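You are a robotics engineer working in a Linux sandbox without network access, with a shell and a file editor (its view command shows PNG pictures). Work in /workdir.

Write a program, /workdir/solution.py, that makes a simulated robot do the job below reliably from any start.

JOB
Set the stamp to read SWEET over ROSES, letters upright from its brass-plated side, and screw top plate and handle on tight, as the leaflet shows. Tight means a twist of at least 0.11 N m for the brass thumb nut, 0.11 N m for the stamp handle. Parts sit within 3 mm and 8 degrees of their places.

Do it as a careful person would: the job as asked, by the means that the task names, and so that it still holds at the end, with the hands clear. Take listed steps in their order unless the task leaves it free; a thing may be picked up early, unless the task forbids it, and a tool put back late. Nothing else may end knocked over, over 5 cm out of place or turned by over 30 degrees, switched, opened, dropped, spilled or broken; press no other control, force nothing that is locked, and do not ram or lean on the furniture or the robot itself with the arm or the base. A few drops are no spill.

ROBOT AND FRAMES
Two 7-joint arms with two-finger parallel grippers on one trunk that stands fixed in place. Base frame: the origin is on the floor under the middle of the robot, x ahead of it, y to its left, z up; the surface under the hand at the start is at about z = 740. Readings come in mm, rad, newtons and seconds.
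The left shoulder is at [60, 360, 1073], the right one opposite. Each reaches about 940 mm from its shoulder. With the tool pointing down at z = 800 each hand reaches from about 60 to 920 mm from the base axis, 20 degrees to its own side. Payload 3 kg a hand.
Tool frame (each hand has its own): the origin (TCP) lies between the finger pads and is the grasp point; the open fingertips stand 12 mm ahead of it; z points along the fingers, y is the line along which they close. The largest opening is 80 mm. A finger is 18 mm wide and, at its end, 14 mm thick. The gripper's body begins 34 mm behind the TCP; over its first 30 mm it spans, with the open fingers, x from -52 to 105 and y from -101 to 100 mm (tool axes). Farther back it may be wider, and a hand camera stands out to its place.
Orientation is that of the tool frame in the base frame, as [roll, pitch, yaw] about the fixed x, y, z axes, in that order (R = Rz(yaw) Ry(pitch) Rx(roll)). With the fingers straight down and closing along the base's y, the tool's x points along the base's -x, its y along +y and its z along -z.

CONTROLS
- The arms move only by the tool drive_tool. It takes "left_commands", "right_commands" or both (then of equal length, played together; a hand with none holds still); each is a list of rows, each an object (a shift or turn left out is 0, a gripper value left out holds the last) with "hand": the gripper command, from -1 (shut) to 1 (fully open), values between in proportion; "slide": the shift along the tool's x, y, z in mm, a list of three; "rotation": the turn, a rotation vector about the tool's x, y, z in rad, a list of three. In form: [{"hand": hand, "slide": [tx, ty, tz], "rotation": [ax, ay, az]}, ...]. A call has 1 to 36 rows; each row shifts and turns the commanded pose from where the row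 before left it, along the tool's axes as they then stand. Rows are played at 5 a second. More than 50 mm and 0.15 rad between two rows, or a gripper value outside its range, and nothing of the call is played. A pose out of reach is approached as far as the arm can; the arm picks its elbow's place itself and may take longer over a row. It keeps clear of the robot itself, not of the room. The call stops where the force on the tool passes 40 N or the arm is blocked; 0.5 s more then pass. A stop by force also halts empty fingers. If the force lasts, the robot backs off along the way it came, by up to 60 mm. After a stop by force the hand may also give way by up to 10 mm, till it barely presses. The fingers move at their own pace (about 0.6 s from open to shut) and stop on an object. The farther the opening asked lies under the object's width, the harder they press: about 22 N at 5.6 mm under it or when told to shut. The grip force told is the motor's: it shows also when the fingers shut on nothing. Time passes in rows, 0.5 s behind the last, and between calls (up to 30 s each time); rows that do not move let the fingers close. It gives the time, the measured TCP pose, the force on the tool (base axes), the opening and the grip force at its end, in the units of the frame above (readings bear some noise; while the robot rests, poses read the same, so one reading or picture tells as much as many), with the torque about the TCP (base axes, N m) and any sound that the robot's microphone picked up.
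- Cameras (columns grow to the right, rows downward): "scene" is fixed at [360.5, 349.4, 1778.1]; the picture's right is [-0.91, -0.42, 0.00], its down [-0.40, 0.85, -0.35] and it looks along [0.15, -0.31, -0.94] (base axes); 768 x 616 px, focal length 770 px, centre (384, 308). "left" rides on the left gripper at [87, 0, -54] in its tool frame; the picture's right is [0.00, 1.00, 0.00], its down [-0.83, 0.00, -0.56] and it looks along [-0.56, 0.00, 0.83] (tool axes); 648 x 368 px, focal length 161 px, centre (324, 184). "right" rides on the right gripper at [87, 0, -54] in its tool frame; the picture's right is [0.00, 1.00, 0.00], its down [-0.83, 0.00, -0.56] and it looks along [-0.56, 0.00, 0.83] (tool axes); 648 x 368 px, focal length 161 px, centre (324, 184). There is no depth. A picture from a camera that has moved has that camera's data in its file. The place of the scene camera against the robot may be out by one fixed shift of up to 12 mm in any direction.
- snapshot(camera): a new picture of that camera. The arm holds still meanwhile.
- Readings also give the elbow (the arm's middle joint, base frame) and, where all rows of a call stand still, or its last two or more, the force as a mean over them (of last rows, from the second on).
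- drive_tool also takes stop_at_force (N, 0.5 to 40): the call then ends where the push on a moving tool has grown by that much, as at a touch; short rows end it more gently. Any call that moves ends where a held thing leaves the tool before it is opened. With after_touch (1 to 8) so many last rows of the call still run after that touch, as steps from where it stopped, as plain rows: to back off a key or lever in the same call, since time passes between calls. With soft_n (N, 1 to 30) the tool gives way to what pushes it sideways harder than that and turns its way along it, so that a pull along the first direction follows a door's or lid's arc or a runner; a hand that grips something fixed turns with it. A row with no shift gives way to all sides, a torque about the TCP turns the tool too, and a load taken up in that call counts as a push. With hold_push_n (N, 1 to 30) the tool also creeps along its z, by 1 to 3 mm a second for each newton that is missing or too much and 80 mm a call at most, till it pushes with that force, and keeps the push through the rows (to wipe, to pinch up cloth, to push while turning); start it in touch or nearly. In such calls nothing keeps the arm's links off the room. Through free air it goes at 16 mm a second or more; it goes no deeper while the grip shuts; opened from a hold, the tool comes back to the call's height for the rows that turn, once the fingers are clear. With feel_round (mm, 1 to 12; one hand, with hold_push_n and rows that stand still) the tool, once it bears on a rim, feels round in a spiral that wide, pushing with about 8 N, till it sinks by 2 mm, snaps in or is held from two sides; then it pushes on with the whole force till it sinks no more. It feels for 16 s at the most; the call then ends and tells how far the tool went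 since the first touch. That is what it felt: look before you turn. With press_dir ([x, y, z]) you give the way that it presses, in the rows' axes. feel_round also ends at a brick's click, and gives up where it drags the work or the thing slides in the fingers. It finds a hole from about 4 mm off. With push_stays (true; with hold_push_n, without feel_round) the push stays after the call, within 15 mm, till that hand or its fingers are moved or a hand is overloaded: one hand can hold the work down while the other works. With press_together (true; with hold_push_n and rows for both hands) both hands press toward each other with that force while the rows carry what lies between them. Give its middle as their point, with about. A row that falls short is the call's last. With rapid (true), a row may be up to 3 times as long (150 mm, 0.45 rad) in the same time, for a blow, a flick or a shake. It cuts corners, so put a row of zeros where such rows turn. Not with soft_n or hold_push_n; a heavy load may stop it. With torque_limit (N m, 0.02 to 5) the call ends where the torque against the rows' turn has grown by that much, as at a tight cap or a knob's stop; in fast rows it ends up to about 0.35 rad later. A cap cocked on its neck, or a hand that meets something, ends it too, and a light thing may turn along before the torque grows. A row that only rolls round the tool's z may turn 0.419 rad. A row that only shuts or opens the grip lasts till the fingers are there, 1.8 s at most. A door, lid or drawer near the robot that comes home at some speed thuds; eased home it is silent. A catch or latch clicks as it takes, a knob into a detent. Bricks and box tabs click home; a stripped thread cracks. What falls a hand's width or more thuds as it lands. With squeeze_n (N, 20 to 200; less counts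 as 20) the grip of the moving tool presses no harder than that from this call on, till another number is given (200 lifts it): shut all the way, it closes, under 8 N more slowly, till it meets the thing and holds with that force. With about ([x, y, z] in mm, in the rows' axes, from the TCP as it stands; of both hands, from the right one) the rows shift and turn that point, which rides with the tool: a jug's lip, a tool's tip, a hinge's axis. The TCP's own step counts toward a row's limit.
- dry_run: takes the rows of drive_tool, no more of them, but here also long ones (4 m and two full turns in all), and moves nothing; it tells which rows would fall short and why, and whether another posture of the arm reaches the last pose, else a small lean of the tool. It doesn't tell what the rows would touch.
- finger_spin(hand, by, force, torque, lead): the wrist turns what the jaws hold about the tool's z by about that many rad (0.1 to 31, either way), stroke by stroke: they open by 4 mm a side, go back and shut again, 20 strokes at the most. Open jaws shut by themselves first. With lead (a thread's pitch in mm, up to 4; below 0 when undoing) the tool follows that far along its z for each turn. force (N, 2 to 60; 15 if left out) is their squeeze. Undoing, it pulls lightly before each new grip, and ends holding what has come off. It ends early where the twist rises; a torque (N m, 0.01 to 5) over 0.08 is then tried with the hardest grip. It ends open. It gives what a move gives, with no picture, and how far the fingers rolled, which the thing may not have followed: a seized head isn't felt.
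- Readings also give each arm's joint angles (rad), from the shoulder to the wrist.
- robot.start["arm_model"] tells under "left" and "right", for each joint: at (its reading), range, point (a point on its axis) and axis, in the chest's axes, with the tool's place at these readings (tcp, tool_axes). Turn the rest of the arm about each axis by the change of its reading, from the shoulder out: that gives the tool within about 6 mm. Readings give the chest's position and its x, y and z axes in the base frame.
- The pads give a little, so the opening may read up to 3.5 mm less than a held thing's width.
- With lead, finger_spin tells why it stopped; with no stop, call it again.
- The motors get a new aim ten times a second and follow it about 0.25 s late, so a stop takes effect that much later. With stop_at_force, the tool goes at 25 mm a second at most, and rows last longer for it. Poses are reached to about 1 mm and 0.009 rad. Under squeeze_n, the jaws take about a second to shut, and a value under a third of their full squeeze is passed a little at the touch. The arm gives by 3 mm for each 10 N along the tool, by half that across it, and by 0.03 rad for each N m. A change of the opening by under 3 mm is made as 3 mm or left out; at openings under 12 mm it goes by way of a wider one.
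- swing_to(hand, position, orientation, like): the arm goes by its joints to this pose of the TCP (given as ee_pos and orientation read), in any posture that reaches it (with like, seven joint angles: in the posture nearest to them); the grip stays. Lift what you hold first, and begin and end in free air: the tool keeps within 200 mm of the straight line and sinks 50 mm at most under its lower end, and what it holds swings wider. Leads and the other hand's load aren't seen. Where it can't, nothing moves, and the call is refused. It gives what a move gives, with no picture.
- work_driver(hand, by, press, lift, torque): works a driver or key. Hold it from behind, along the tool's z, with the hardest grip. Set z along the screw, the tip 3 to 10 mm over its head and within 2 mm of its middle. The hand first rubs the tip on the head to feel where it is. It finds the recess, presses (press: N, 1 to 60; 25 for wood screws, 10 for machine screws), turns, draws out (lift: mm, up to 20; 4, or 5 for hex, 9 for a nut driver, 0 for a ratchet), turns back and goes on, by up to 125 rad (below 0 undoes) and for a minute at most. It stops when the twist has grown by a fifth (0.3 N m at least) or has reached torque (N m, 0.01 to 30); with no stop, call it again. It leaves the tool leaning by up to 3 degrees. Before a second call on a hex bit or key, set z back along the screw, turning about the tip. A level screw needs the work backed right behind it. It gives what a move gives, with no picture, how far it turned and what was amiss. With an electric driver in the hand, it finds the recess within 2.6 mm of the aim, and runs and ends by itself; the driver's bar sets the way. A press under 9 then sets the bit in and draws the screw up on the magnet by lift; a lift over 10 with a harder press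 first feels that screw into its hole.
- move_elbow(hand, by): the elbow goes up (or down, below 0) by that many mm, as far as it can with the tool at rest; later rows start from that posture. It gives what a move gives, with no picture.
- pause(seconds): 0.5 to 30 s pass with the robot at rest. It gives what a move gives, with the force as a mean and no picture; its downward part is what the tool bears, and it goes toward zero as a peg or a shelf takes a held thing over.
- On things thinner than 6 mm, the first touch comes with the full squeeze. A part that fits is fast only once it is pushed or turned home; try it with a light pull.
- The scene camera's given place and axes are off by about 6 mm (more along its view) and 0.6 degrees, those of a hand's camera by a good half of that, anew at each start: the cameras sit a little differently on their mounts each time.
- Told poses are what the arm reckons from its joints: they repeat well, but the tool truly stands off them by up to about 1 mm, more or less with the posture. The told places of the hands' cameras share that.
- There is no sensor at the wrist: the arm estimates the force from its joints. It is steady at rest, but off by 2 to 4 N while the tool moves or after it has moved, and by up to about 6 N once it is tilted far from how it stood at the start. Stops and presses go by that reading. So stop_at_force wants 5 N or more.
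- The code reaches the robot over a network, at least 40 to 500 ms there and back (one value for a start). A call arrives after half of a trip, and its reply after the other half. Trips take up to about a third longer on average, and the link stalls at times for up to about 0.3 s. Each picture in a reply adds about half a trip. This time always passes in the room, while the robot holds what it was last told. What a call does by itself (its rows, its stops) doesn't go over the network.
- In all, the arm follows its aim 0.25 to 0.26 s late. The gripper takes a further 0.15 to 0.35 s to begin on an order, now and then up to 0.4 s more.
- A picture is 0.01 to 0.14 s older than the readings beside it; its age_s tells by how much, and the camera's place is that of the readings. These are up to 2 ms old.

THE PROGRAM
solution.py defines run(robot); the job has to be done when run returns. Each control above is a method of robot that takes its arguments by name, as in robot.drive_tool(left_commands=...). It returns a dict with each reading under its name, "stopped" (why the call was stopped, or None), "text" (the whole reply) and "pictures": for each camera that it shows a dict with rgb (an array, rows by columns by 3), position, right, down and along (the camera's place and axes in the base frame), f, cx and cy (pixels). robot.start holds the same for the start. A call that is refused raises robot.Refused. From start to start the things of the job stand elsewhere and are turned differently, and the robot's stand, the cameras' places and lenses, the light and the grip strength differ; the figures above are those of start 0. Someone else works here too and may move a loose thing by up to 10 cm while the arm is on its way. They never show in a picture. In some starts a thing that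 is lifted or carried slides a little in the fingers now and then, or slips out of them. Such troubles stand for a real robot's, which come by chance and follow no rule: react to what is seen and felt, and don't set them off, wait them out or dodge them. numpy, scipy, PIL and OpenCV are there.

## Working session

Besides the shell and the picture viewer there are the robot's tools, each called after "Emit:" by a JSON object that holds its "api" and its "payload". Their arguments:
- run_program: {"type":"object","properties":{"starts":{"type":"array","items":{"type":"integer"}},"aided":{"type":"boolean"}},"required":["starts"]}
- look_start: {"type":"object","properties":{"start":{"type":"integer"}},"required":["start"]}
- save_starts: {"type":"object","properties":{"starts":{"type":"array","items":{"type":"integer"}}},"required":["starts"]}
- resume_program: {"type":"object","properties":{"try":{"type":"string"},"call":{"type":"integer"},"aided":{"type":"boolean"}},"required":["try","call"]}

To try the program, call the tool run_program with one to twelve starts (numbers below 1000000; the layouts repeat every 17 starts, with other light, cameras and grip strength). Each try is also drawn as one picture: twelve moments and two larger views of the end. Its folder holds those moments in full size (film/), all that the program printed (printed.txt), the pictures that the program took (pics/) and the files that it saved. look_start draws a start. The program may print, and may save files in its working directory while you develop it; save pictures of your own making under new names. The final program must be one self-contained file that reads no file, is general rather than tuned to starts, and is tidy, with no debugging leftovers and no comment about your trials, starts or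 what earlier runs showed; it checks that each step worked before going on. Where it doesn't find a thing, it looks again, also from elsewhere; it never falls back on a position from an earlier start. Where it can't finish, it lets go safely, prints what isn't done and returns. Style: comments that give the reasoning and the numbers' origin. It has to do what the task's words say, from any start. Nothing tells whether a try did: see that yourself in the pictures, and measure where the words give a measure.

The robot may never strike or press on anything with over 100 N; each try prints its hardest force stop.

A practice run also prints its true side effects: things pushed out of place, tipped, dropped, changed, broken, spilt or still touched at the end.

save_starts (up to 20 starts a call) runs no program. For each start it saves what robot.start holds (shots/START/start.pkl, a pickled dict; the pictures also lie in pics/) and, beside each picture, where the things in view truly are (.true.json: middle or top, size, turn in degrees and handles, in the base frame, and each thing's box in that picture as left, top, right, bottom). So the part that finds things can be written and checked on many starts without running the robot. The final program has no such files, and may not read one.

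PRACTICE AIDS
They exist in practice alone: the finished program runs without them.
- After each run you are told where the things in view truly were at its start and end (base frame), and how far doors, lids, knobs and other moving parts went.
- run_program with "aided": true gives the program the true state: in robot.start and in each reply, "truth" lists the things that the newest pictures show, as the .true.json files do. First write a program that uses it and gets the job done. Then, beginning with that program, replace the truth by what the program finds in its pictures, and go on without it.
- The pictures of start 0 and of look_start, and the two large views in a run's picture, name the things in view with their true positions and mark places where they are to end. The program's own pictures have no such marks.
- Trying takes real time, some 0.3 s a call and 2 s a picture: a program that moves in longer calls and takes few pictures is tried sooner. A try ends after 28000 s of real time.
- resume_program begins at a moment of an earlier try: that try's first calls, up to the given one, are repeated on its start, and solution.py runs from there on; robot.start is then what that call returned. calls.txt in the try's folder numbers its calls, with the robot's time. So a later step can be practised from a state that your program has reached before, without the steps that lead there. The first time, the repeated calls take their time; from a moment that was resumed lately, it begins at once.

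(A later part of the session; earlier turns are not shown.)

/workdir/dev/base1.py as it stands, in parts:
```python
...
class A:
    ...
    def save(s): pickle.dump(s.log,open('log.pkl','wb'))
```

```bash
cd /workdir && ls runs/043_start3010/film && ls runs/043_start3010/pics | tail -8 && ls runs/043_start3010/pics | wc -l && sed -n 1130,1700p solution.py
```

```text
00_0s.png
01_37s.png
02_77s.png
03_127s.png
04_184s.png
05_259s.png
06_361s.png
07_535s.png
08_778s.png
09_973s.png
10_1189s.png
11_1402s.png
604_left.json
604_left.png
618_right.json
618_right.png
622_right.json
622_right.png
628_right.json
628_right.png
212
    """The part as the last of these close pictures shows it, or None if it is no longer
    near its place. The others help to tell which way up a nut is."""
    view = ([view for view in views if not view.hidden(part.middle)] or views)[-1]
    if part.kind is PLATE:
        plate = fit_plate([view], ground, part.pose)
        if plate.score > 0.6:
            return plate
        stud, _ = match_outline([view], PLATE, [part.pose], level_shifts(3, 0.5))
        return stud if stud.score > -0.3 else None      # in some lights only the stud shows
    if part.kind is LETTER:
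        upright = part.tilt < 0.1
        block = read_block([view], (*part.middle[:2], part.bottom), 8)
        if block.score > (LEGIBLE if upright else SURELY_TOP):
            return block
        if upright and steepness(view.eye, part) > 0.6:     # its face would have shown
            return None
    found, _ = refine_outline([view], part, 8)
    found.letter = part.letter
    if part.kind is NUT:
        found = turn_nut(views, found)
        if found.tilt < 0.1:
            found, _ = refine_outline([view], found)
    # Before the holder, only a nut's bright side shows; but then nothing else is like it.
    return found if found.score > (0.15 if part.kind is NUT else 0.3) else None


# ---- The surroundings ------------------------------------------------------------------
LEAFLET_WIDTH, LEAFLET_HEIGHT, LEAFLET_LEAN = 420.0, 310.0, 0.46        # on its card stand
MAP_STEP = 4.0


def covered_mat(views, kit, grid):
    """Which points of the table are seen, and which of them look green in hardly any picture."""
    board = carry(kit, level_grid((-55, 0, BOARD_TOP), 120, 290, 10))
    seen, green = np.zeros((2,) + grid.shape[:2])
    for view in views:
        redness, in_view = hues(view)[0], board[view.sees(board)]
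        if len(in_view):        # the grey board tells the camera's colour cast
            grey = np.percentile(sample(redness, view.project(in_view)), 30)
            shown = view.sees(grid) & (norm(grid - view.eye, axis=-1) < 450)
            seen += shown
            green += shown & (sample(redness, view.project(grid)) < grey - 0.14)
    known = (seen > 1) & (BOARD.moved(kit).distance(grid + UP) > 6)
    return known, known & (green <= 0.2 * seen)


def find_leaflet(local, known, covered):
    """The pose of the leaflet's foot on this grid in the kit's frame, or None. It is the
    edge, behind the board, with bare mat before it and none behind."""
    patch, matches = level_grid((0, 0, 0), 260, 260, MAP_STEP), []
    foot = Box((0, -LEAFLET_WIDTH / 2, -99), (100, LEAFLET_WIDTH / 2, 99))
    for yaw in np.radians(np.arange(-30, 31)):
        turned_patch = patch @ rot("z", yaw)
        gap = foot.distance(turned_patch)
        pattern = np.where(np.abs(gap) < 14, -np.sign(gap), 0) * (turned_patch[..., 0] < 80)
        score = cv2.filter2D(known * (2.0 * covered - 1), -1, pattern / np.abs(pattern).sum())
        score[local[..., 0] < BOARD.high[0]] = 0
        x, y, _ = local[np.unravel_index(score.argmax(), score.shape)]
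        matches.append((score.max(), flat_pose(x, y, 0, yaw)))
    score, pose = max(matches, key=first)
    return pose if score > 0.5 else None


def find_surroundings(views, kit):
    """The leaflet, as a list of boxes, and points on whatever else lies on the mat."""
    local = level_grid((0, 0, 0), 420, 640, MAP_STEP)
    grid = carry(kit, local)
    known, covered = covered_mat(views, kit, grid)
    foot, half, leaflet = find_leaflet(local, known, covered), LEAFLET_WIDTH / 2, []
    if foot is not None:
        leaning = foot @ make_pose(axes=rot("y", LEAFLET_LEAN))
        leaflet = [Box((-4, -half, 0), (150, half, LEAFLET_HEIGHT), kit @ leaning),
                   Box((0, -half, 0), (220, half, 2), kit @ foot)]
        covered &= Box((-8, -half - 8, -1), (400, half + 8, 1), foot).distance(local) > 0
    # What is left and wider than any part, such as a cloth, is taken for a heap.
    cores = ndimage.distance_transform_edt(covered) * MAP_STEP > 24
    heaps = ndimage.binary_dilation(cores, iterations=10, mask=covered)
    heights = np.minimum(10 + MAP_STEP * ndimage.distance_transform_edt(heaps), 55)
    return leaflet, (grid + heights[..., None] * UP)[heaps]


# --------------------------------------------------------------------------------------
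# The arms
# --------------------------------------------------------------------------------------
ROWS = 36       # in one call, at most


class Arm:
    """One arm with its gripper and camera. Both arms share the latest readings."""

    def __init__(self, robot, name, readings):
        self.robot, self.name, self.readings = robot, name, readings
        self.side = 1 if name == "left" else -1
        self.mount = np.zeros(6)        # how its camera sits off the told place
        self.zero = None                # by how much it tells its height too high
        self.grip = None                # how it holds a part, while it does
        self.tried = []                 # the tool's poses at all its grips
        model = robot.start["arm_model"][name]
        joints = np.array(model["point"])
        self.shoulder = joints[0] + robot.start["chest position"]
        self.upper = norm(joints[3] - joints[0])
        self.fore = norm(joints[4] - joints[3])
        self.fore_bend = np.arccos(abs(unit(joints[4] - joints[3]) @ model["axis"][4]))
        to_tool = (model["tcp"] - joints[5]) @ np.array(model["tool_axes"]).T
        self.hand_length, self.hand_offset = abs(to_tool[2]), np.hypot(*to_tool[:2])
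        self.roll_range = model["range"][6]

    @property
    def tool(self):
        return make_pose(self.levelled(self.readings[self.name + "_ee_pos"]),
                         rot("xyz", self.readings[self.name + "_orientation"]))

    @property
    def opening(self):
        return self.readings[self.name + "_width"]

    @property
    def joints(self):
        return self.readings[self.name + "_joint angles"]

    @property
    def elbow(self):
        return self.readings[self.name + "_elbow"][2]

    @property
    def flipped(self):
        """Whether its first joint has swung round. It then stands off its readings in
        another way than when it was calibrated, by some millimetres."""
        return abs(self.joints[0]) > 1.6

    def levelled(self, position):
        return position - UP * (self.zero or 0.0)

    def heading(self, position):
        return np.arctan2(*(position - self.shoulder)[1::-1])

    def unwound(self, tool):
        """The tool's yaw, counted so that the wrist need not pass its end stops."""
        here = np.allclose(tool, self.tool)
        roll = self.joints[6] if here else np.mean(self.roll_range)
        middle = self.heading(tool[:3, 3]) + self.side * roll
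        return middle + wrap(tool_angles(tool)[0] - middle)

    def strain(self, tool):
        """How awkward a pose is for the arm with its elbow up; infinite if out of reach.

        Upper arm and forearm make a triangle in the upright plane through the wrist.
        """
        position, along = tool[:3, 3] - self.shoulder, tool[:3, 2]
        forearm = position * (1, 1, 0)
        for _ in range(4):      # the wrist sits off the tool's axis, toward the forearm
            offset = unit(forearm - (forearm @ along) * along)
            to_wrist = position - self.hand_length * along - self.hand_offset * offset
            span = norm(to_wrist)
            at_wrist = np.arccos(np.clip((span ** 2 + self.fore ** 2 - self.upper ** 2)
                                         / (2 * span * self.fore), -1, 1))
            pitch = np.arcsin(to_wrist[2] / span) - at_wrist - self.fore_bend
            level = unit(to_wrist * (1, 1, 0))
            forearm = level * np.cos(pitch) + UP * np.sin(pitch)
            bend = np.arccos(np.clip(forearm @ along, -1, 1))
            if bend < 0.2 and 250 < span < 0.8 * (self.upper + self.fore):
                return 1.2      # a straight wrist: the arm gets there by swinging its elbow out
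        twist = np.arccos(np.clip(unit(np.cross(forearm, along)) @ np.cross(UP, level), -1, 1))
        roll = self.side * np.arctan2(-offset @ tool[:3, 1], -offset @ tool[:3, 0])
        roll = abs(wrap(roll - np.mean(self.roll_range))) - np.ptp(self.roll_range) / 2
        slack = self.upper + self.fore - span
        # Keep off the stretched or folded elbow and the wrist's end stops.
        if slack < 8 or span < 250 or twist > 2.0 or roll > -0.15:
            return np.inf
        return 10 / slack + 0.1 / bend + 0.3 * twist ** 2 - 0.1 / roll

    def grudge(self, tool):
        """An extra cost for repeating a grip: the part is still there, so it did no good."""
        return 1.5 * sum(bell(np.abs(tool - old)[:3, :3].max(), 0.25) for old in self.tried
                         if norm((tool - old)[:3, 3]) < 15)

    def between(self, start, goal, step, turn=0.14):
        """Poses along the straight line to goal, the wrist turning the way that it can.
        The steps keep within a row's limits of 50 mm and 0.15 rad."""
        a, b = (np.r_[pose[:3, 3], self.unwound(pose), tool_angles(pose)[1]]
                for pose in (start, goal))
        count = int(max(norm((b - a)[:3]) / step, norm((b - a)[3:]) / turn)) + 1
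        return [tool_pose(c[:3], *c[3:]) for c in np.linspace(a, b, count + 1)[1:-1]] + [goal]

    def call(self, control, **arguments):
        """Use a control, take over its readings and check that a held part is still there."""
        try:
            reply = getattr(self.robot, control)(**arguments)
        except self.robot.Refused as refusal:
            raise Mishap(f"the {self.name} arm refused: {refusal}") from refusal
        self.readings.update(reply)
        if self.grip and abs(self.opening - self.grip.width) > 3.5:
            kind, self.grip = self.grip.kind, None
            raise Mishap(f"the {kind.name} slipped out of the fingers")
        return reply

    def play(self, poses, opening=None, **options):
        """Drive through the poses; returns why the arm stopped short, or None."""
        while poses:
            rows, last = [], self.tool
            for pose in poses[:ROWS]:
                step, last = inv(last) @ pose, pose
                rows.append({"slide": step[:3, 3].tolist(),
                             "rotation": Rotation.from_matrix(step[:3, :3]).as_rotvec().tolist()})
            if opening is not None:
                rows[0]["hand"] = opening / 40 - 1
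            reply = self.call("drive_tool", **{self.name + "_commands": rows}, **options)
            if reply["stopped"]:
                return reply["stopped"]
            poses = poses[ROWS:]
            if poses:           # go on from where the arm really got
                poses = self.between(self.tool, poses[0], 45) + poses[1:]
        return None

    def move(self, *goals, step=40.0, opening=None):
        """Move through free air along straight lines, more gently with a part."""
        step = min(step, 25.0) if self.grip else step
        for _ in range(2):
            poses, last = [], self.tool
            for goal in goals:
                poses, last = poses + self.between(last, goal, step), goal
            stopped = self.play(poses, opening)
            if stopped:
                raise Mishap(f"the {self.name} arm was stopped: {stopped}")
            miss = inv(goals[-1]) @ self.tool
            if norm(miss[:3, 3]) < 4 and Rotation.from_matrix(miss[:3, :3]).magnitude() < 0.04:
                return
            goals = goals[-1:]
        raise Mishap(f"the {self.name} arm fell short")

    def retreat(self, rest):
        """Get out of any posture: up and back without turning, then by the joints."""
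        for position in (self.tool[:3, 3] + 60 * UP, rest[:3, 3]):
            start = self.tool
            count = int(norm(position - start[:3, 3]) / 30) + 2
            points = np.linspace(start[:3, 3], position, count)
            self.play([make_pose(point, start[:3, :3]) for point in points[1:]])
        self.swing(rest)

    def swing(self, goal):
        """Go by the joints, into the plain posture with the elbow up."""
        heading = self.heading(goal[:3, 3])
        roll = self.side * (self.unwound(goal) - heading)
        self.call("swing_to", hand=self.name,
                  position=(goal[:3, 3] + UP * (self.zero or 0.0)).tolist(),
                  orientation=Rotation.from_matrix(goal[:3, :3]).as_euler("xyz").tolist(),
                  like=[-self.side * heading, 0.25, 0.0, 2.1, 0.0, 0.8, roll])

    def feel(self, goal, step=1.5, force=6.0):
        """Creep down toward goal; returns whether something was touched on the way.
        The force reads up to 4 N off while the tool moves, hence the limit."""
        stopped = self.play(self.between(self.tool, goal, step), stop_at_force=force)
        return stopped is not None or (self.tool - goal)[2, 3] > 2.5      # the stop comes late

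    def settle(self, goal, tolerance=0.3, tries=3):
        """The joints stick by about half a millimetre: nudge until the error is small."""
        for _ in range(tries):
            if norm((self.tool - goal)[:2, 3]) < tolerance:
                break
            self.play([goal])

    def set_opening(self, opening):
        return self.play([self.tool], opening)

    def let_go(self, opening):
        self.grip = None
        self.set_opening(opening)

    def spin(self, angle, pitch, twist, opening):
        """Turn what is between the fingers and let go; returns whether the twist was reached."""
        self.grip, elbow = None, self.elbow
        reply = self.call("finger_spin", hand=self.name, by=angle, lead=pitch, torque=twist)
        self.set_opening(opening)       # a spin that is cut short leaves the fingers shut
        if self.elbow < elbow - 30:     # the strokes let the elbow sink till the wrist has no room
            self.call("move_elbow", hand=self.name, by=elbow - self.elbow)
        return "torque asked" in (reply["stopped"] or "")

    def look(self):
        picture = self.robot.snapshot(camera=self.name)["pictures"][self.name]
        picture = dict(picture, position=self.levelled(picture["position"]))
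        return View(picture, self.tool, self.opening, self.mount)


# --------------------------------------------------------------------------------------
# Planning. All costs are on one scale: about 1 for an easy grip, over 4 for an awkward
# one, and infinite for what can't be done.
# --------------------------------------------------------------------------------------
TRAVEL = 102.0          # the TCP's height over the table on its way: a held block clears the studs
PAD_POINT = 6.0         # the pads' middle of contact, ahead of the TCP
FINGER_TIP, FINGER_HALF = 12.0, 9.0     # from the task: ahead of the TCP, and half its width
ALL_ROUND, QUARTERS = circle(30), circle(90)
# Standing a part up takes a quarter turn of the hand, shared between its leans at gripping
# and at letting go. Beyond these limits the camera or the body would meet the table.
LEANS = (0, -0.12, 0.12, -0.24, 0.24, -0.4, 0.4, -0.52, 0.52, -0.62, 0.7, 0.85, 0.93, 1.02)
LEAST_LEAN, MOST_LEAN = -0.8, 1.2


@lru_cache(maxsize=None)
def hand_points(opening):
    """Points all over the hand, the closer together the nearer they are to its tips."""
    return np.vstack([box.surface(float(np.clip(-box.high[2] / 7, 3, 14)))
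                      for box in hand_boxes(opening)])


class Relief:
    """All that stands on the table as a height map, to keep the hand clear of it.

    Whatever is clear of a height map can be reached from straight above.
    """
    STEP, CORNER, CELLS = 2.0, np.array([150.0, -800.0]), (520, 800)
    # Room in mm, and the cost of having less. Places are known to about a millimetre.
    MARGINS = ((0, np.inf), (2, 6.0), (4, 2.0), (8, 0.6), (16, 0.15))

    def __init__(self, table, boxes, heaps):
        self.heights = np.full(self.CELLS, table, np.float32)
        for box in boxes:
            low, high = self.cell(box.corners().min(0)), self.cell(box.corners().max(0))
            xs, ys = np.mgrid[low[0]:high[0] + 1, low[1]:high[1] + 1]
            ground = np.dstack([np.dstack([xs, ys]) * self.STEP + self.CORNER, 0 * xs])
            self.heights[xs, ys] = np.maximum(self.heights[xs, ys], box.top(ground))
        self.grown = [self.widened(self.heights, room) for room, _ in self.MARGINS]
        self.soft = np.zeros(self.CELLS, np.float32)
        self.soft[self.cell(heaps)] = heaps[:, 2]
        self.soft = self.widened(self.soft, 4)

    def cell(self, points):
        index = np.rint((np.asarray(points)[..., :2] - self.CORNER) / self.STEP).astype(int)
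        return tuple(np.clip(index[..., k], 0, self.CELLS[k] - 1) for k in (0, 1))

    def under(self, points):
        """The points of the map under these."""
        return points * (1, 1, 0) + self.heights[self.cell(points)][..., None] * UP

    def widened(self, heights, radius):
        size = 2 * int(radius / self.STEP) + 1
        return cv2.dilate(heights, cv2.getStructuringElement(cv2.MORPH_ELLIPSE, (size, size)))

    def cramp(self, points):
        """What it costs to have the hand's points here; infinite if they would hit."""
        cell, z = self.cell(points), points[:, 2]
        cost = max(0.0, (self.soft[cell] - z).max()) / 12       # a cloth may be brushed
        for grown, (_, price) in zip(self.grown, self.MARGINS):
            if (grown[cell] + 1.0 > z).any():
                return cost + price
        return cost

    def open_places(self, arms):
        """Level places with the most room round them, that both arms reach well."""
        steps = self.widened(self.heights, 24) + self.widened(-self.heights, 24)
        low = self.heights < self.heights.min() + BOARD_TOP + 2
        room = ndimage.distance_transform_edt(low & (self.soft == 0)) * self.STEP
        places = level_grid((520, 0, 0), 140, 280, 20).reshape(-1, 3)
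        places, cells = self.under(places), self.cell(places)
        far = np.max([norm((places - arm.shoulder)[:, :2], axis=1) for arm in arms], 0)
        # Room beyond half the hand's width is of no use; a steep lean is easiest near by.
        worth = np.minimum(room[cells], 110) - np.abs(places[:, 0] - 460) / 10
        worth[(steps[cells] > 1) | (self.soft[cells] > 0) | (far > 730)] = 0
        return list(islice(peaks(worth, places, 40, 70), 12))


@dataclass
class Grip:
    kind: Kind
    tool: np.ndarray        # the tool's pose at the part
    hold: np.ndarray        # the part's pose in the tool once the fingers have squared it
    width: float
    opening: float
    cost: float
    bound: bool = False     # the part has been on its stud, where its thread may have caught


@dataclass
class Plan:
    cost: float = np.inf
    arm: Arm = None
    grip: Grip = None
    release: np.ndarray = None      # the tool's pose where it lets go


def grip_pose(point, tips, yaw, lean):
    """The tool with its pads' middle over a point and its fingertips' lowest corner at tips."""
    tool = tool_pose(point, yaw, lean)
    tool = shifted(tool, -PAD_POINT * tool[:3, 2])
    return at_height(tool, tips + FINGER_TIP * np.cos(lean) + FINGER_HALF * abs(np.sin(lean)))


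# A purchase is where the pads can take a part: (point, height of the tips, yaw, width, cost).
def plate_purchases(plate):
    """By its long edges, at or near the middle; the tips reach under it if there is room."""
    rises = ((-3, 0), (1.5, 0.5), (3, 2))
    for y, (rise, cost), turn in product((0, -10, 10, -25, 25), rises, QUARTERS[1::2]):
        point = carry(plate.pose, (0, y, PLATE_THICK / 2))
        lower_edge = point[2] - PLATE_THICK / 2 - PLATE_WIDTH / 2 * abs(plate.pose[2, 0])
        yield point, lower_edge + rise, yaw_of(plate.pose) + turn, PLATE_WIDTH, cost + abs(y) / 20


def lying_purchases(part):
    """Low down and across its axis; if need be, higher up or end to end."""
    kind = part.kind
    rises = ((2, 0), (4.5, 0.4), (8, 2.5)) if kind is NUT else ((2, 0), (6, 0.4), (11, 1.2))
    ways = [(kind.waist, turn, kind.width, 0.0) for turn in QUARTERS[::2]]
    if kind is not NUT:
        ways += [(kind.height / 2, turn, kind.height, 1.0) for turn in QUARTERS[1::2]]
    for (along, turn, width, cost), (rise, extra) in product(ways, rises):
        point = carry(part.pose, UP * along)
        tips = max(part.bottom + rise, point[2] - 11)       # the pads must cover its axis
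        yield point, tips, part.heading + turn, width, cost + extra


def standing_purchases(part, for_seating):
    """From the top. A block for its seat is taken high, to go down far between the letters."""
    kind, depth, width = part.kind, part.kind.grip_depth, part.kind.width
    if kind is LETTER and part.tilt > 2:
        depth, width = 15, STEM
    elif kind is LETTER and not for_seating:
        depth = 13
    elif kind is HANDLE and part.tilt > 2:      # on its head: down to the knob
        depth = 35
    rises = ((0, 0), (3, 0.8), (6, 2.5)) if kind is NUT and not for_seating else ((0, 0),)
    for turn, (rise, cost) in product(QUARTERS if kind is LETTER else ALL_ROUND, rises):
        tips = part.bottom + kind.height - depth + rise
        yield part.middle, tips, yaw_of(part.pose) + turn, width, cost


def grips(part, for_seating):
    """The ways to take a part, whether or not the arm can: for its seat, or to shift it."""
    kind, pose = part.kind, part.pose
    purchases = (plate_purchases(part) if kind is PLATE else lying_purchases(part) if part.lying
                 else standing_purchases(part, for_seating))
    # Beside a wall, a part is taken near the pads' edge and with a narrow gap on each side.
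    leans, asides, gaps = LEANS, (0, -3, 3, -6, 6), ((9, 0.0), (5, 0.7), (2.5, 2.0))
    if for_seating:         # what is screwed must be on the tool's axis
        leans, asides, gaps = leans[:5 if kind is LETTER else 1], asides[:1], gaps[:2]
    # Shutting fingers square a standing block that is turned by up to 25 degrees, and a
    # lying nut is about as wide whichever way it is taken.
    most = {(LETTER, False): 0.4, (NUT, True): 1.4}.get((kind, part.lying), 0)
    skews = np.arange(-most, most + 0.1, 0.2)
    for (point, tips, yaw, width, cost), skew, lean in product(purchases, skews, leans):
        across = np.array([np.cos(yaw), np.sin(yaw), 0])
        if kind is PLATE:
            lean += np.arcsin(pose[:3, 2] @ across)
        squared, tool = (grip_pose(point, tips, yaw + turn, lean) for turn in (0, skew))
        cost += 3 * abs(skew) + (3 if for_seating else 0.5) * abs(lean)
        for aside in asides:
            hold = inv(shifted(squared, aside * across)) @ pose
            for gap, extra in gaps:
                yield Grip(kind, shifted(tool, aside * across), hold, width, width + 2 * gap,
                           cost + extra + (aside / 4) ** 2)


def stud_grips(plate):
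    """Where the plate's edges can't be got at, it is lifted by its stud."""
    normal = plate.pose[:3, 2]
    for yaw, off in product(plate.heading + ALL_ROUND, (0, -0.15, 0.15, -0.3, 0.3)):
        tips = carry(plate.pose, UP * (PLATE_THICK + 2 + FINGER_HALF * abs(off)))
        lean = np.arctan2(normal @ (np.cos(yaw), np.sin(yaw), 0), normal[2])
        tool = tool_pose(tips, yaw, lean + off) @ make_pose(-FINGER_TIP * UP)
        if abs(tool[:3, 1] @ normal) < 0.06:        # the pads are square to the plate
            yield Grip(PLATE, tool, inv(tool) @ plate.pose, 2 * STUD_RADIUS, 18.0, 1 + 5 * abs(off))


def effort(arm, relief, tool, opening):
    """The cost of coming down to a pose from the travelling height."""
    cost = arm.strain(tool)
    if cost < np.inf:
        cost += relief.cramp(carry(tool, hand_points(opening)))
    if cost < np.inf:
        cost += 0.3 * arm.strain(at_height(tool, TABLE_Z + TRAVEL))
    return cost


def cheapest(arms, relief, options, releases):
    """The best plan over arms and grips; releases(arm, grip) gives (cost, pose) pairs."""
    best = Plan()
    for grip, arm in product(sorted(options, key=lambda grip: grip.cost), arms):
        if grip.cost >= best.cost:
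            break
        cost = grip.cost + arm.grudge(grip.tool) + effort(arm, relief, grip.tool, grip.opening)
        if cost < best.cost:
            cost += relief.cramp(carry(grip.tool, hand_points(grip.width))) / 2
        if cost < best.cost:
            more, release = min(releases(arm, grip), key=first, default=(np.inf, None))
            if cost + more < best.cost:
                best = Plan(cost + more, arm, grip, release)
    return best


def plan_seating(arms, relief, part, seat):
    """How to bring a part to its seat in one grip."""
    unread = part.kind is LETTER and part.letter is None
    if unread or part.tilt > 0.3 or (part.kind is PLATE and abs(part.pose[2, 0]) > 0.04):
        return Plan()
    seats = turned(seat, {LETTER: [0], PLATE: [0, np.pi]}.get(part.kind, ALL_ROUND))

    def releases(arm, grip):
        for pose in seats:
            tool = pose @ inv(grip.hold)
            # The fingers themselves come down to the neighbours; the rest must have room.
            yield effort(arm, relief, shifted(tool, 24 * UP), grip.width) + arm.strain(tool), tool

    return cheapest(arms, relief, grips(part, True), releases)


def release_leans(part, grip):
    """The leans at which a shifted part may be let go, each with its extra cost."""
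    lean, axis = tool_angles(grip.tool)[1], grip.hold[:3, 2]
    leans = [(lean, 6.0)]           # at worst it is only brought out into the open
    if part.tilt > 2.2:             # upside down: lay it on its side first
        leans += [(lean + way * turn, 0.0) for way in (1, -1) for turn in (1.5, 1.3)]
    elif abs(axis[1]) < 0.7:        # stand it up; it rights itself from the last few degrees
        upright = np.arctan2(axis[0], -axis[2])
        shorts = [(0, 0), (0.07, 0.35), (0.14, 0.7)] + [(0.5, 1.0)] * (part.kind is NUT)
        leans += [(upright - np.sign(upright) * short, extra) for short, extra in shorts]
    return [(lean, extra) for lean, extra in leans if LEAST_LEAN < lean < MOST_LEAN]


def plan_shifting(arms, relief, part, kit):
    """How to set a part down at an open place, if possible upright."""
    kind, options = part.kind, grips(part, False)
    places, known = relief.open_places(arms), {}
    if kind is PLATE:       # only its rests leave room for the fingertips under its edges
        places, options = [carry(kit, (REST_X, 0, REST_TOP))], chain(options, stud_grips(part))

    def set_down(arm, grip, lean, place, yaw, spare=1.0):
        """The cost and the tool's pose; spare is the room that it is granted in height."""
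        tool = tool_pose(place, yaw, lean)
        held = Part(kind, tool @ grip.hold)
        tool, axis = shifted(tool, place - (*held.middle[:2], held.bottom)), held.pose[:2, 2]
        # What is left lying is best stood up from the end that points to the shoulder.
        askew = norm(axis) - axis @ unit((arm.shoulder - place)[:2])
        return effort(arm, relief, shifted(tool, spare * UP), grip.opening) + askew, tool

    def best_spots(arm, grip, lean):
        """Places and yaws to set it down at. They are alike for like grips."""
        pose = tool_pose(UP, 0, lean) @ grip.hold
        if kind is PLATE:
            return product(places, yaw_of(kit) - yaw_of(pose) + QUARTERS[::2])
        key = (arm.name, round(lean, 1), *np.round(pose[:2, 2]))
        if key not in known:
            known[key] = sorted(product(places, ALL_ROUND),
                                key=lambda spot: set_down(arm, grip, lean, *spot, 12)[0])
        return known[key][:3]

    def releases(arm, grip):
        for lean, extra in release_leans(part, grip):
            for spot in best_spots(arm, grip, lean):
                cost, tool = set_down(arm, grip, lean, *spot)
                yield cost + extra, tool

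    return cheapest(arms, relief, options, releases)


# Ways round at either end of a path: up, or back from the leaflet, which leans over it.
DETOURS = ((0, 0, 0), (0, 0, 50), (-50, 0, 0), (-30, 50, 0), (-30, -50, 0), (-110, 0, 0),
           (-110, 70, 0), (-110, -70, 0), (-220, 0, 50))


def route(arm, relief, goal, points):
    """Waypoints to the goal on which these points of the tool's frame keep clear."""
    start, options = arm.tool, []
    for out, back in sorted(product(DETOURS, DETOURS), key=lambda pair: np.abs(pair).sum()):
        goals = [shifted(start, out)] * any(out) + [shifted(goal, back)] * any(back) + [goal]
        poses = [pose for a, b in zip([start] + goals, goals) for pose in arm.between(a, b, 20)]
        costs = [relief.cramp(carry(pose, points)) + min(arm.strain(pose), 20) / 2
                 for pose in poses]
        options.append((max(costs) + np.abs([out, back]).sum() / 200, goals))
        if max(costs) < max(costs[0], costs[-1]) + 0.7:     # hardly worse than its ends
            break
    cost, goals = min(options, key=first)
    if cost == np.inf:
        raise Mishap(f"the {arm.name} arm has no clear way")
```

```bash
cd /workdir && sed -n 1700,2273p solution.py | cut -c1-200 | head -c 29500
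```

```text
        raise Mishap(f"the {arm.name} arm has no clear way")
    return goals


# --------------------------------------------------------------------------------------
# The job
# --------------------------------------------------------------------------------------
@dataclass
class Step:
    name: str
    kind: Kind
    seat: np.ndarray        # the part's pose in the holder's frame
    letter: str = None


PLATE_TOP = POST_TOP + PLATE_THICK
# The leaflet's order. A letter reads toward the holder's -y when seen from the brass plate.
STEPS = ([Step(f"letter {k % 5 + 1} of {WORDS[k // 5]}", LETTER,
               flat_pose(*POCKETS[k], DECK_TOP - HEAD_FOOT, -np.pi / 2), letter)
          for k, letter in enumerate("".join(WORDS))]
         + [Step("the top plate", PLATE, flat_pose(0, 0, POST_TOP, 0)),
            Step("the left thumb nut", NUT, flat_pose(0, STUD_Y, PLATE_TOP, 0)),
            Step("the right thumb nut", NUT, flat_pose(0, -STUD_Y, PLATE_TOP, 0)),
            Step("the handle", HANDLE, flat_pose(0, 0, PLATE_TOP, 0))])


@dataclass
class Fit:
    """How a part meets its seat. Heights count from where it is home."""
    aparts: tuple           # how far it is off the middle; up to the first it goes in
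    heights: tuple          # and how high it then comes to bear
    entered: float          # under this height it is surely in
    lowest: float           # it is lowered no farther


# A block's narrower rubber goes 3 mm into a pocket that its stem still misses. The fingers
# can't follow it down between the letters. Nuts and handle ride up their hollow's chamfer.
FITS = {LETTER: Fit((0.45, 0.5, 1.45, 1.55), (0.0, 13.0, 13.0, 15.8), 11.0, 8.5),
        PLATE: Fit((0.7, 0.9), (0.0, 13.0), 6.0, -3.0),
        NUT: Fit((0.8, 2.2), (4.8, 7.2), 6.2, 0.0),
        HANDLE: Fit((0.8, 2.2), (5.2, 8.0), 7.2, 0.0)}
TWISTS = {NUT: 0.165, HANDLE: 0.22}     # well over the 0.11 asked: the reading is coarse
LEAST_TWIST = 0.13
PITCH = 0.8             # of the M5 studs
SEATED = 2.5            # a touch is good to 1.6 mm; what isn't seated stands 4 mm or more higher

# The left arm's places (the right one's are their mirror images) from which to look for the
# board: x, y, z, lean.
LOOKOUTS = ((560, 220, 1000, 0.2), (700, 350, 1050, 0.2), (450, 120, 1050, 0.0))
# Its views of its half of the kit, in the kit's frame: x, y, z, yaw, lean. The first six cover
# the table; the turned and leaning ones tell the camera's place on the hand from the kit's.
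TOUR = ((-200, 290, 160, 0, 0), (-200, 90, 160, 0, 0), (-60, 90, 160, 0, 0),
        (50, 90, 160, 0, 0), (50, 290, 160, 0, 0), (-60, 290, 160, 0, 0),
        (-10, 187, 110, 1.4, 0), (-40, 187, 110, 0, 0.4), (0, 187, 110, 0, -0.4),
        (-10, 187, 110, -1.4, 0), (0, 20, 125, 0, 0))
# Further views when something has gone wrong: a part may have rolled far, or be hidden.
WIDE_TOUR = ((-320, 50, 160, 0, 0), (-320, 260, 160, 0, 0), (-220, 440, 160, 0, 0),
             (0, 440, 160, 0, 0), (20, 150, 130, -0.8, -0.3), (-120, 60, 130, 0.8, 0))
PARKED = (570, 550, 940)        # out of the other arm's way, and clear of the work
UNFOLDED = 530.0        # with the TCP so far from the shoulder, the upper arm leans forward
HOVER = 50.0            # over a grip: the camera sees the part clear of the fingers
PATIENCE = 24           # mishaps, before it gives up


class Job:
    """What is known of the table, and the steps of the work on it."""

    def __init__(self, robot):
        readings = dict(robot.start)
        self.arms = [Arm(robot, name, readings) for name in ("left", "right")]
        self.kit = None
        self.holder = np.eye(4)         # its pose in the kit's frame
        self.leaflet, self.heaps = [], np.zeros((0, 3))
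        self.loose, self.done = [], []  # the parts that lie about, the steps that are finished
        self.placed = None              # once this step's part is in: the arm, and its pose there
        self.misses = []                # places where a part was believed to be and was not
        self.mishaps = 0

    # ---- What is where -----------------------------------------------------------------
    def seated(self, step):
        """A step's part as it is to sit."""
        return Part(step.kind, self.kit @ self.holder @ step.seat)

    def fitted_boxes(self, but=None):
        return [box for step in self.done if step.kind is not but
                for box in self.seated(step).boxes()]

    def screens(self):
        """What hides things from the cameras; the plate is clear."""
        return [box.moved(self.kit) for box in [DECK] + POSTS] + self.fitted_boxes(but=PLATE)

    def relief(self, without=None):
        boxes = [box.moved(self.kit) for box in [BOARD] + FIXTURES]
        boxes += [box for part in self.loose if part is not without for box in part.boxes()]
        return Relief(self.kit[2, 3], boxes + self.fitted_boxes() + self.leaflet, self.heaps)

    def doubts(self, part):
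        return sum(norm(part.middle - miss) < 15 for miss in self.misses)

    def approach(self, arms, point):
        """The arm and its pose that put the shut fingers on a point most easily."""
        relief, tools = self.relief(), [grip_pose(point, point[2], yaw, 0) for yaw in ALL_ROUND]
        return min(product(arms, tools),
                   key=lambda option: effort(option[0], relief, shifted(option[1], 20 * UP), 0))

    def look_out(self):
        """Find the board roughly, from high above."""
        for x, y, z, lean in LOOKOUTS:
            for arm in self.arms:
                arm.move(tool_pose((x, arm.side * y, z), 0, lean))
            kit = find_kit([arm.look() for arm in self.arms])
            if kit is not None:
                self.kit = at_height(kit, TABLE_Z)
                return
        raise Mishap("the project board was not found")

    def level(self, arm):
        """Touch the nearer rack's top, so that the arm knows its height over the kit."""
        for y in (187, 232, 142):       # somewhere else, should something lie there
            point = carry(self.kit, (-25, arm.side * y, RACK_TOP))
            height = self.touch(*self.approach([arm], point), 40, 20)
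            if height is not None and abs(height) < 6:
                arm.zero = height
                return
        self.kit = None
        raise Mishap("the rack was not met where it was seen")

    def tour(self, arm):
        """Pictures of the arm's half of the table."""
        if arm.zero is None:
            self.level(arm)
        stations, relief, views = list(TOUR), self.relief(), []
        if self.mishaps:        # from other places each time
            scatter = np.random.default_rng(self.mishaps).uniform(-1, 1, np.shape(WIDE_TOUR))
            stations += list(WIDE_TOUR + scatter * (30, 30, 0, 0.5, 0))
        for x, y, z, yaw, lean in stations:
            place = carry(self.kit, (x, arm.side * y, z))
            pose = tool_pose(place, arm.heading(place) + arm.side * yaw if yaw else 0, lean)
            for shift in sorted(range(-150, 300, 10), key=abs):     # as near as it easily gets
                near = shifted(pose, shift * unit((arm.shoulder - place) * (1, 1, 0)))
                if arm.strain(near) + relief.cramp(carry(near, hand_points(80))) < 1.5:
                    self.travel(arm, near, 80)
                    views.append(arm.look())
                    break
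        return views

    def calibrated_views(self):
        """Both arms' tours, brought to agree on where the kit is."""
        tours, kits = [self.tour(arm) for arm in self.arms], []
        for arm, views in zip(self.arms, tours):
            arm.mount, kit, share = calibrate(views, self.kit)
            kits.append(kit)
            if share < 0.6:
                self.kit = None
                raise Mishap("the board is not where it was")
        self.kit = shifted(kits[0], (kits[1] - kits[0])[:3, 3] / 2)
        for views, kit in zip(tours, kits):
            for view in views:
                view.correct(self.kit @ inv(kit))
        return tours[0] + tours[1]

    def survey(self):
        """Find all that lies about."""
        views = self.calibrated_views()
        self.leaflet, self.heaps = find_surroundings(views, self.kit)
        fitted = [self.seated(step) for step in self.done]
        for view in views:
            weigh_colours(view, self.kit, self.fitted_boxes(), self.leaflet)
        shelves = [shelf.moved(self.kit) for shelf in SHELVES]
        shelves += [part.boxes()[0] for part in fitted + self.loose if part.kind is PLATE]
        parts = find_parts(views, shelves, fitted)
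        # The plate is not moved before all blocks are in: one may lie on it, but not under it.
        self.loose = [part for part in parts if part.kind is not LETTER]
        if all(part.kind is not PLATE for part in fitted):
            self.loose += filter(None, [find_plate(views, self.kit, self.relief())])
        self.loose += [part for part in parts if part.kind is LETTER]

    def measure_holder(self, view, hiding):
        """Bring the kit's and the holder's frames up to date."""
        screens = self.screens() + hiding
        kit = sight_kit(view, self.kit, screens)
        if kit is None:
            raise Mishap("the board is not where it was")
        self.kit, self.holder = kit, inv(kit) @ sight_holder(view, kit, len(self.done), screens)

    # ---- Moving ------------------------------------------------------------------------
    def high(self, pose):
        return at_height(pose, max(pose[2, 3], self.kit[2, 3] + TRAVEL))

    def cross(self, arm, goal, opening=None):
        """Rise, go over everything to the place above goal, and come down to it."""
        relief = self.relief()
        points = hand_points(round(arm.opening if opening is None else opening))
        if arm.grip:
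            held = Part(arm.grip.kind, arm.grip.hold)
            points = np.vstack([points] + [box.surface(5) for box in held.boxes()])
        if arm.tool[2, 3] < self.high(arm.tool)[2, 3] - 2:
            arm.move(self.high(arm.tool), step=25)
        # The shoulder flips, if at all, where the upper arm passes the upright. Near
        # that place it takes only a small swing to undo it.
        out = (goal[:3, 3] - arm.shoulder) * (1, 1, 0)
        upright = arm.shoulder + unit(out) * min(norm(out), UNFOLDED)
        upright = at_height(tool_pose(upright, tool_angles(goal)[0]), self.kit[2, 3] + 190)
        for _ in range(2):
            if arm.flipped or (arm.joints[1] < 0 and norm(out) > UNFOLDED):
                arm.move(*route(arm, relief, upright, points), opening=opening)
                if arm.flipped:
                    arm.swing(upright)
            arm.move(*route(arm, relief, self.high(goal), points), opening=opening)
            if not arm.flipped:
                break
        if goal[2, 3] < self.high(goal)[2, 3] - 2:
            arm.move(goal, step=25)

    def park(self, arm):
        rest = tool_pose(np.multiply(PARKED, (1, arm.side, 1)))
        if norm((arm.tool - rest)[:3, 3]) > 10:
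            try:
                self.cross(arm, rest)
            except Mishap:
                arm.retreat(rest)

    def travel(self, arm, goal, opening=None):
        """Cross to goal, with the other arm out of the way."""
        for other in self.arms:
            if other is not arm:
                self.park(other)
        self.cross(arm, goal, opening)

    def touch(self, arm, tool, above, below):
        """How far over this pose the shut fingers meet something; None if they don't.
        The force's noise can stop them in free air, so an early touch has to repeat itself."""
        self.travel(arm, shifted(tool, above * UP), 0)
        height = np.inf
        for _ in range(5):
            met = arm.feel(shifted(tool, -below * UP))
            last, height = height, (arm.tool - tool)[2, 3]
            if height < SEATED or last - height < 1:
                break
        arm.move(shifted(tool, (above + max(height, 0)) * UP), step=15)
        return height if met else None

    # ---- Picking up and putting down ---------------------------------------------------
    def candidates(self, step):
        """The parts that would do for a step; failing those, blocks that can't be read yet."""
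        alike = [part for part in self.loose if part.kind is step.kind]
        parts = ([part for part in alike if part.letter == step.letter]
                 or [part for part in alike if part.letter is None])
        if not parts:
            raise Mishap("its part was not found")
        # One that has fallen on the holder goes first, a doubtful one last.
        deck = DECK.moved(self.kit)
        ranks = [self.doubts(part) - 1.5 * (deck.top(part.middle) > 0) for part in parts]
        return [part for part, rank in zip(parts, ranks) if rank == min(ranks)]

    def choose(self, step, shifts):
        """The part to take for a step, how to take it, and whether that is to its seat."""
        def best(parts, planner, goal):
            options = [(part, planner(self.arms, self.relief(part), part, goal)) for part in parts]
            return min(options, key=lambda option: option[1].cost, default=(None, Plan()))

        parts = self.candidates(step)
        part, seating = best(parts, plan_seating, self.seated(step).pose)
        if seating.cost < 4 + 2 * shifts:
            return part, seating, True
        # It is awkward: a second grip from an open place is safer. Failing that, make room.
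        neighbours = [other for other in self.loose
                      if other.kind is not PLATE and 0 < norm(other.middle - part.middle) < 70]
        for others in (parts, neighbours):
            other, shifting = best(others, plan_shifting, self.kit)
            if shifting.cost < seating.cost:
                return other, shifting, False
            if seating.cost < np.inf:
                return part, seating, True
        raise Mishap("its part is out of reach")

    def lookouts_over(self, part, plan, opening):
        """Poses from which to look at a part closely; the last is over its grip."""
        arm, tool, relief = plan.arm, plan.grip.tool, self.relief(part)
        yaw, lean = tool_angles(tool)

        def drawback(hover):
            aslant = max(0.0, 0.65 - steepness(carry(hover, CAMERA), part))
            return (effort(arm, relief, hover, opening) + 25 * aslant
                    + 3 * abs(tool_angles(hover)[1]) + (hover - tool)[2, 3] / 40)

        around = []
        if part.kind is NUT and (self.mishaps or part.tilt > 0.1):      # it may have fallen over
            above = part.middle + (HOVER + 10) * UP
            around = [tool_pose(above, yaw + turn) @ make_pose((30, 0, 0)) for turn in QUARTERS[1:]]
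            around = [pose for pose in around if effort(arm, relief, pose, opening) < 4]
        leans = {np.clip(lean, -limit, limit) for limit in (0.25, 0.4, MOST_LEAN)}
        hovers = [tool_pose(tool[:3, 3] + (HOVER + more) * UP, yaw, other)
                  for more, other in product((0, 20, 45), leans)]
        return around + [min(hovers, key=drawback)]

    def confirm(self, part, plan, slack):
        """Look at a part closely and fit the grip to it; returns whether the plan still holds."""
        arm, tool, views = plan.arm, plan.grip.tool, []
        opening = max(plan.grip.opening, 46)        # so that it shows between the fingers
        for pose in self.lookouts_over(part, plan, opening):
            self.travel(arm, pose, opening)
            views.append(arm.look())
            sight_kit(views[-1], self.kit, self.screens())
            weigh_colours(views[-1], self.kit, self.fitted_boxes(), self.leaflet)
        found = recognise(views, self.relief(part), part)
        if found is None:
            self.misses.append(part.middle)
            arm.tried.append(tool)
            raise Mishap(f"the {part.kind.name} is not where it was")
        change, (yaw, lean) = found.pose @ inv(part.pose), tool_angles(tool)
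        same = (norm(found.middle - part.middle) < 2.5 * slack and found.letter == part.letter
                and np.abs(change - np.eye(4))[:3, :3].max() < 0.15 * slack)
        part.pose, part.letter = found.pose, found.letter
        position = carry(change, tool[:3, 3]) - views[-1].lifted * UP
        plan.grip.tool = tool_pose(position, yaw + yaw_of(change), lean)
        return same

    def pick(self, part, plan):
        """Grip the part, and check by the opening that it is between the pads."""
        arm, grip = plan.arm, plan.grip
        arm.tried.append(grip.tool)
        arm.move(shifted(grip.tool, HOVER * UP), opening=grip.opening)
        if arm.feel(grip.tool, 5, 8) and arm.tool[2, 3] > grip.tool[2, 3] + 3:
            raise Mishap(f"the fingers met something over the {part.kind.name}")
        arm.settle(grip.tool, 0.5, 2)
        arm.set_opening(0)
        width = arm.opening + 0.8       # the pads give by so much
        tolerance = 4.8 if part.kind is NUT and part.lying else 1.6     # it may be end to end
        if abs(width - grip.width) > tolerance:
            arm.set_opening(grip.opening)
            raise Mishap(f"the grip on the {part.kind.name} failed")
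        # The fingers centre it along their line; across it, it stays where it was.
        grip.hold = shifted(grip.hold, (inv(arm.tool) @ grip.tool)[:3, 3] * (1, 0, 1))
        grip.width, arm.grip = width, grip
        self.loose.remove(part)

    def put_down(self, arm, release):
        """Lower the held part till it touches, and let go; returns the part as it was then."""
        grip = arm.grip
        self.travel(arm, shifted(release, 14 * UP))
        if not arm.feel(shifted(release, -8 * UP), 2):
            raise Mishap(f"the {grip.kind.name} met no ground")
        part = Part(grip.kind, arm.tool @ grip.hold)
        arm.let_go(grip.opening)
        arm.move(shifted(arm.tool, 40 * UP), step=10)
        return part

    def shift(self, part, plan):
        """Set the held part down as planned. It settles into the nearest of its ways to rest."""
        kind, down = part.kind, self.put_down(plan.arm, plan.release)
        if kind is PLATE:
            part.pose = laid_down(self.relief(), down.pose)
        else:
            tilt, height = min(kind.rests, key=lambda rest: abs(rest[0] - down.tilt))
            yaw = down.heading if np.sin(tilt) > 0.1 else yaw_of(down.pose)
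            level = Part(kind, plan.release @ plan.grip.hold).bottom
            part.pose = resting(kind, (*down.middle[:2], level + height), yaw, tilt)
        self.loose.append(part)

    def fetch(self, step):
        """Get the step's part into the fingers, upright and so that it can be seated."""
        shifts, slack = 0, 1.0
        for _ in range(24):
            part, plan, direct = self.choose(step, shifts)
            if not self.confirm(part, plan, slack):
                slack = min(slack + 0.5, 4.0)       # looks from two sides need not agree finely
                continue
            self.pick(part, plan)
            if direct:
                return plan
            self.shift(part, plan)
            shifts, slack = shifts + 1, 1.0
        raise Mishap("its part could not be got ready")

    # ---- Seating -----------------------------------------------------------------------
    def aim(self, step, plan):
        """Carry the part over its seat and measure both. Gives the tool's pose for home,
        and how far a block's face is seen off its place across the fingers."""
        arm, kind, hold = plan.arm, step.kind, plan.grip.hold
        turn = inv(self.seated(step).pose) @ plan.release @ hold    # the symmetry that was chosen
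        turn = flat_pose(0, 0, 0, yaw_of(turn) if kind is not LETTER else 0)
        self.travel(arm, self.high(plan.release))
        view, seen = arm.look(), None
        self.measure_holder(view, [] if kind is PLATE else Part(kind, view.tool @ hold).boxes())
        if kind is LETTER:
            face = match_face([view], [view.tool @ hold], 8, step.letter)
            seen = (inv(view.tool) @ face.pose - hold)[0, 3]
            if face.score < 0.45 or abs(seen) > 6:
                raise Mishap("the block has slid in the fingers")
        home = self.seated(step).pose @ turn @ inv(hold)
        return tool_pose(home[:3, 3] - view.lifted * UP, *tool_angles(home)), seen

    def gauge(self, step, arm, home):
        """Set the held part on the plate between the studs, to learn home's true height.

        A nut that has entered stands only 2 mm lower than one that bears on the stud's tip,
        while the grip and the arm's reckoning are each good to about 1 mm.
        """
        between = (0, np.copysign(STUD_Y / 2, step.seat[1, 3]), PLATE_TOP)
        aside = carry(self.kit @ self.holder, between) - self.seated(step).pose[:3, 3]
        height = self.touch(arm, shifted(home, aside), 16, 7)
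        if height is None or abs(height) > 4:
            raise Mishap(f"the {step.kind.name} has slid in the fingers")
        return shifted(home, height * UP)

    def insert(self, arm, kind, home, seen):
        """Lower the part until it enters. Where it comes to bear on a rim, lift it and try
        the likeliest place that is left; sliding it over the rim would drag the board along.

        The belief is over where the seat is and how far the part has sagged in the fingers.
        """
        fit, step = FITS[kind], 0.15
        places, sags = level_grid((0, 0, 0), 5, 5, step), np.arange(-2, 5.1, 0.25)[:, None, None]
        # To the slanting camera, a sag of 1 mm looks like a shift of 1.5 mm.
        aside = 0 * sags if seen is None else seen - 1.5 * sags
        off_aim = norm(places + 0.7 * aside[..., None] * home[:3, 0], axis=-1)
        belief = (bell(sags, 0.5) + 0.02) * bell(aside, 1.2) * bell(off_aim, 0.6)
        start = fit.heights[-1] + 8
        for attempt in range(20):
            if attempt:
                arm.move(at_height(arm.tool, home[2, 3] + start))
            chance = ndimage.gaussian_filter(belief.sum(0), 0.5 / step)     # the arm's own scatter
            goal = shifted(home, places[np.unravel_index(chance.argmax(), chance.shape)])
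            arm.move(shifted(goal, start * UP), step=15)
            arm.settle(shifted(goal, start * UP))
            arm.grip.bound = kind in TWISTS
            arm.feel(shifted(goal, fit.lowest * UP))
            *off, height = (arm.tool - home)[:3, 3]
            apart = norm(places[..., :2] - off, axis=-1)
            bearing = np.maximum(sags + np.interp(apart, fit.aparts, fit.heights), fit.lowest)
            agreement = bell(height - bearing, 0.4)
            belief *= ndimage.gaussian_filter(agreement, (0, 0.25 / step, 0.25 / step)) + 0.01
            inside = belief[:, apart < fit.aparts[0] + 0.3].sum() / belief.sum()
            if height < fit.entered or inside > 0.95:
                return
            start = max(fit.heights[-1], height) + 2.5
        raise Mishap(f"the {kind.name} did not enter")

    def release(self, arm, home):
        """The fingers don't fit between the letters: a block slides down the rest of its pocket."""
        if arm.grip.kind is LETTER:
            arm.move(at_height(arm.tool, home[2, 3] + 10.5))
        arm.let_go(arm.grip.width + 12)

    def gap(self, step):
        """Press lightly on the placed part's top; returns how far it is over its seat."""
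        (arm, home), top = self.placed, carry(self.seated(step).pose, UP * step.kind.height)
        tool = grip_pose(top, top[2], *tool_angles(home))
        clear = max(arm.tool[2, 3], tool[2, 3] + 18)        # of the part, before the fingers shut
        arm.move(at_height(arm.tool, clear), step=15)
        return self.touch(arm, tool, 18, 7)

    def not_seated(self, step):
        """The mishap that a step's part turns out not to be in its place."""
        self.placed = None
        self.misses.append(self.seated(step).middle)
        return Mishap(f"{step.name} is not seated")

    def screw(self, step):
        """Spin the part down its stud until it has twice taken the twist and sinks no more."""
        (arm, home), kind, foot = self.placed, step.kind, self.seated(step).pose[:3, 3]
        twist, opening, stops, last = TWISTS[kind], kind.width + 16, 0, np.inf
        # The fingertips stay 1.5 mm higher than they first took it, well clear of the plate.
        around = grip_pose(foot, foot[2] + kind.height - kind.grip_depth + 1.5, *tool_angles(home))
        # One turn catches the thread, so that the part stays when it is let go.
        reached = arm.grip is not None and arm.spin(2 * np.pi, PITCH, twist, opening)
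        for _ in range(12):
            gap = self.gap(step)
            if gap is None or not -SEATED < gap < 10:
                raise self.not_seated(step)
            sank = last - gap > PITCH / 2
            stops = reached + (0 if sank else stops)
            if stops >= 2 and gap < SEATED:
                return
            if not sank and not reached:        # the fingers slip round it before that twist
                twist = max(twist - 0.02, LEAST_TWIST)
            arm.set_opening(opening)
            arm.feel(around, 4, 8)
            turn = np.clip(2 * np.pi * (gap / PITCH + 1), 2 * np.pi, 31)
            # The tool is already as low as it will need to be, so it hardly follows the thread.
            reached, last = arm.spin(turn, PITCH / 8, twist, opening), gap
        raise Mishap(f"the {kind.name} did not get tight")

    def verify(self, step):
        """Feel that the part is down on its seat, and read a letter once more."""
        arm, gap = self.placed[0], self.gap(step)
        seated = gap is not None and abs(gap) < SEATED
        if seated and step.kind is LETTER:
            arm.move(self.high(arm.tool), step=15, opening=40)
            view = arm.look()
            self.measure_holder(view, self.seated(step).boxes())
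            seated = match_face([view], [self.seated(step).pose], 3, step.letter).score > 0.6
        if not seated:
            raise self.not_seated(step)

    def notice_placed(self, step):
        """A mishap may have left the step's part in its place all the same."""
        seated = self.seated(step)
        # Within its own radius of a stud, a nut or the handle can only be on it, however it looks.
        reach, most_tilt, most_turn = {LETTER: (4, 0.2, 0.2),
                                       PLATE: (4, 0.04, np.inf)}.get(step.kind, (8, np.inf, np.inf))
        for part in self.loose:
            if (part.kind is step.kind and part.letter == step.letter and self.doubts(part) < 2
                    and norm((part.middle - seated.middle) / (reach, reach, 10)) < 1
                    and part.tilt < most_tilt
                    and abs(yaw_of(inv(seated.pose) @ part.pose)) < most_turn):
                self.loose.remove(part)
                self.placed = self.approach(self.arms, carry(seated.pose, UP * step.kind.height))
                return

    def do(self, step):
        """Bring a step's part to its seat, and check that it is home."""
        self.notice_placed(step)
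        if self.placed is None:
            plan = self.fetch(step)
            home, seen = self.aim(step, plan)
            if step.kind in TWISTS:
                home = self.gauge(step, plan.arm, home)
            self.insert(plan.arm, step.kind, home, seen)
            self.placed = (plan.arm, home)
            if step.kind not in TWISTS:
                self.release(plan.arm, home)
        if step.kind in TWISTS:
            self.screw(step)
        else:
            self.verify(step)
        self.placed = None
        self.done.append(step)

    # ---- The whole ---------------------------------------------------------------------
    def free_hands(self):
        """Put what is still held back where it was taken, and open the fingers. What may
        have caught on its stud is left there: the light holder would come along unfelt."""
        for arm in self.arms:
            if arm.grip and not arm.grip.bound:
                try:
                    self.put_down(arm, arm.grip.tool)
                except Mishap as mishap:
                    print(f"Putting the part back: {mishap}.")
            arm.let_go(min(max(arm.opening + 10, 36), 80))

    def work(self):
        """Do the steps in order. After a mishap, look at the whole table again and go on."""
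        while len(self.done) < len(STEPS) and self.mishaps < PATIENCE:
            try:
                if self.mishaps:
                    self.free_hands()
                if self.kit is None:
                    self.look_out()
                self.survey()
                for step in STEPS[len(self.done):]:
                    self.do(step)
            except TROUBLES as trouble:
                print(f"At {STEPS[len(self.done)].name}: {trouble}.")
                self.mishaps += 1

    def finish(self):
        """Get the hands clear and tell how far the job is done."""
        try:
            self.free_hands()
            if self.kit is not None:
                for arm in self.arms:
                    self.park(arm)
        except TROUBLES as trouble:
            print(f"Clearing the hands: {trouble}.")
        left = ", ".join(step.name for step in STEPS[len(self.done):])
        print(f"Not done: {left}." if left else "The stamp is set and screwed tight.")


def run(robot):
    job = Job(robot)
    job.work()
    job.finish()
```

```bash
cd /workdir && cat > dev/ends.py <<'EOF'
import sys, glob, json, numpy as np, cv2
from PIL import Image
runs = sorted(glob.glob(sys.argv[1]))
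tiles=[]
for r in runs:
    last = sorted(glob.glob(r+'/film/11_*.png'))[0]
    im = np.array(Image.open(last).convert('RGB'))
    # the handle is the reddest compact blob near the board
    red = (im[...,0].astype(int) - 2*im[...,1].astype(int) > 20) & (im[...,0] > 110)
    red = cv2.morphologyEx(red.astype(np.uint8), cv2.MORPH_OPEN, np.ones((7,7),np.uint8))
    n,lab,st,c = cv2.connectedComponentsWithStats(red)
    k = 1+np.argmax(st[1:,4]); x,y = c[k].astype(int)
    crop = im[max(0,y-40):y+50, max(0,x-75):x+75]
    crop = cv2.resize(crop,(450,270),interpolation=cv2.INTER_CUBIC)
    cv2.putText(crop, r[-4:], (5,22), 0, 0.8, (255,255,0), 2)
    tiles.append(crop)
while len(tiles)%3: tiles.append(0*tiles[0])
Image.fromarray(np.vstack([np.hstack(tiles[i:i+3]) for i in range(0,len(tiles),3)])).save('viz/ends.png')
EOF
python3 dev/ends.py 'runs/043_*'
```

```text
Traceback (most recent call last):
  File "/workdir/dev/ends.py", line 12, in <module>
    k = 1+np.argmax(st[1:,4]); x,y = c[k].astype(int)
          ~~~~~~~~~^^^^^^^^^^
ValueError: attempt to get argmax of an empty sequence
```

View /workdir/viz/ends.png

```text
The path /workdir/viz/ends.png does not exist. Please provide a valid path.
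```

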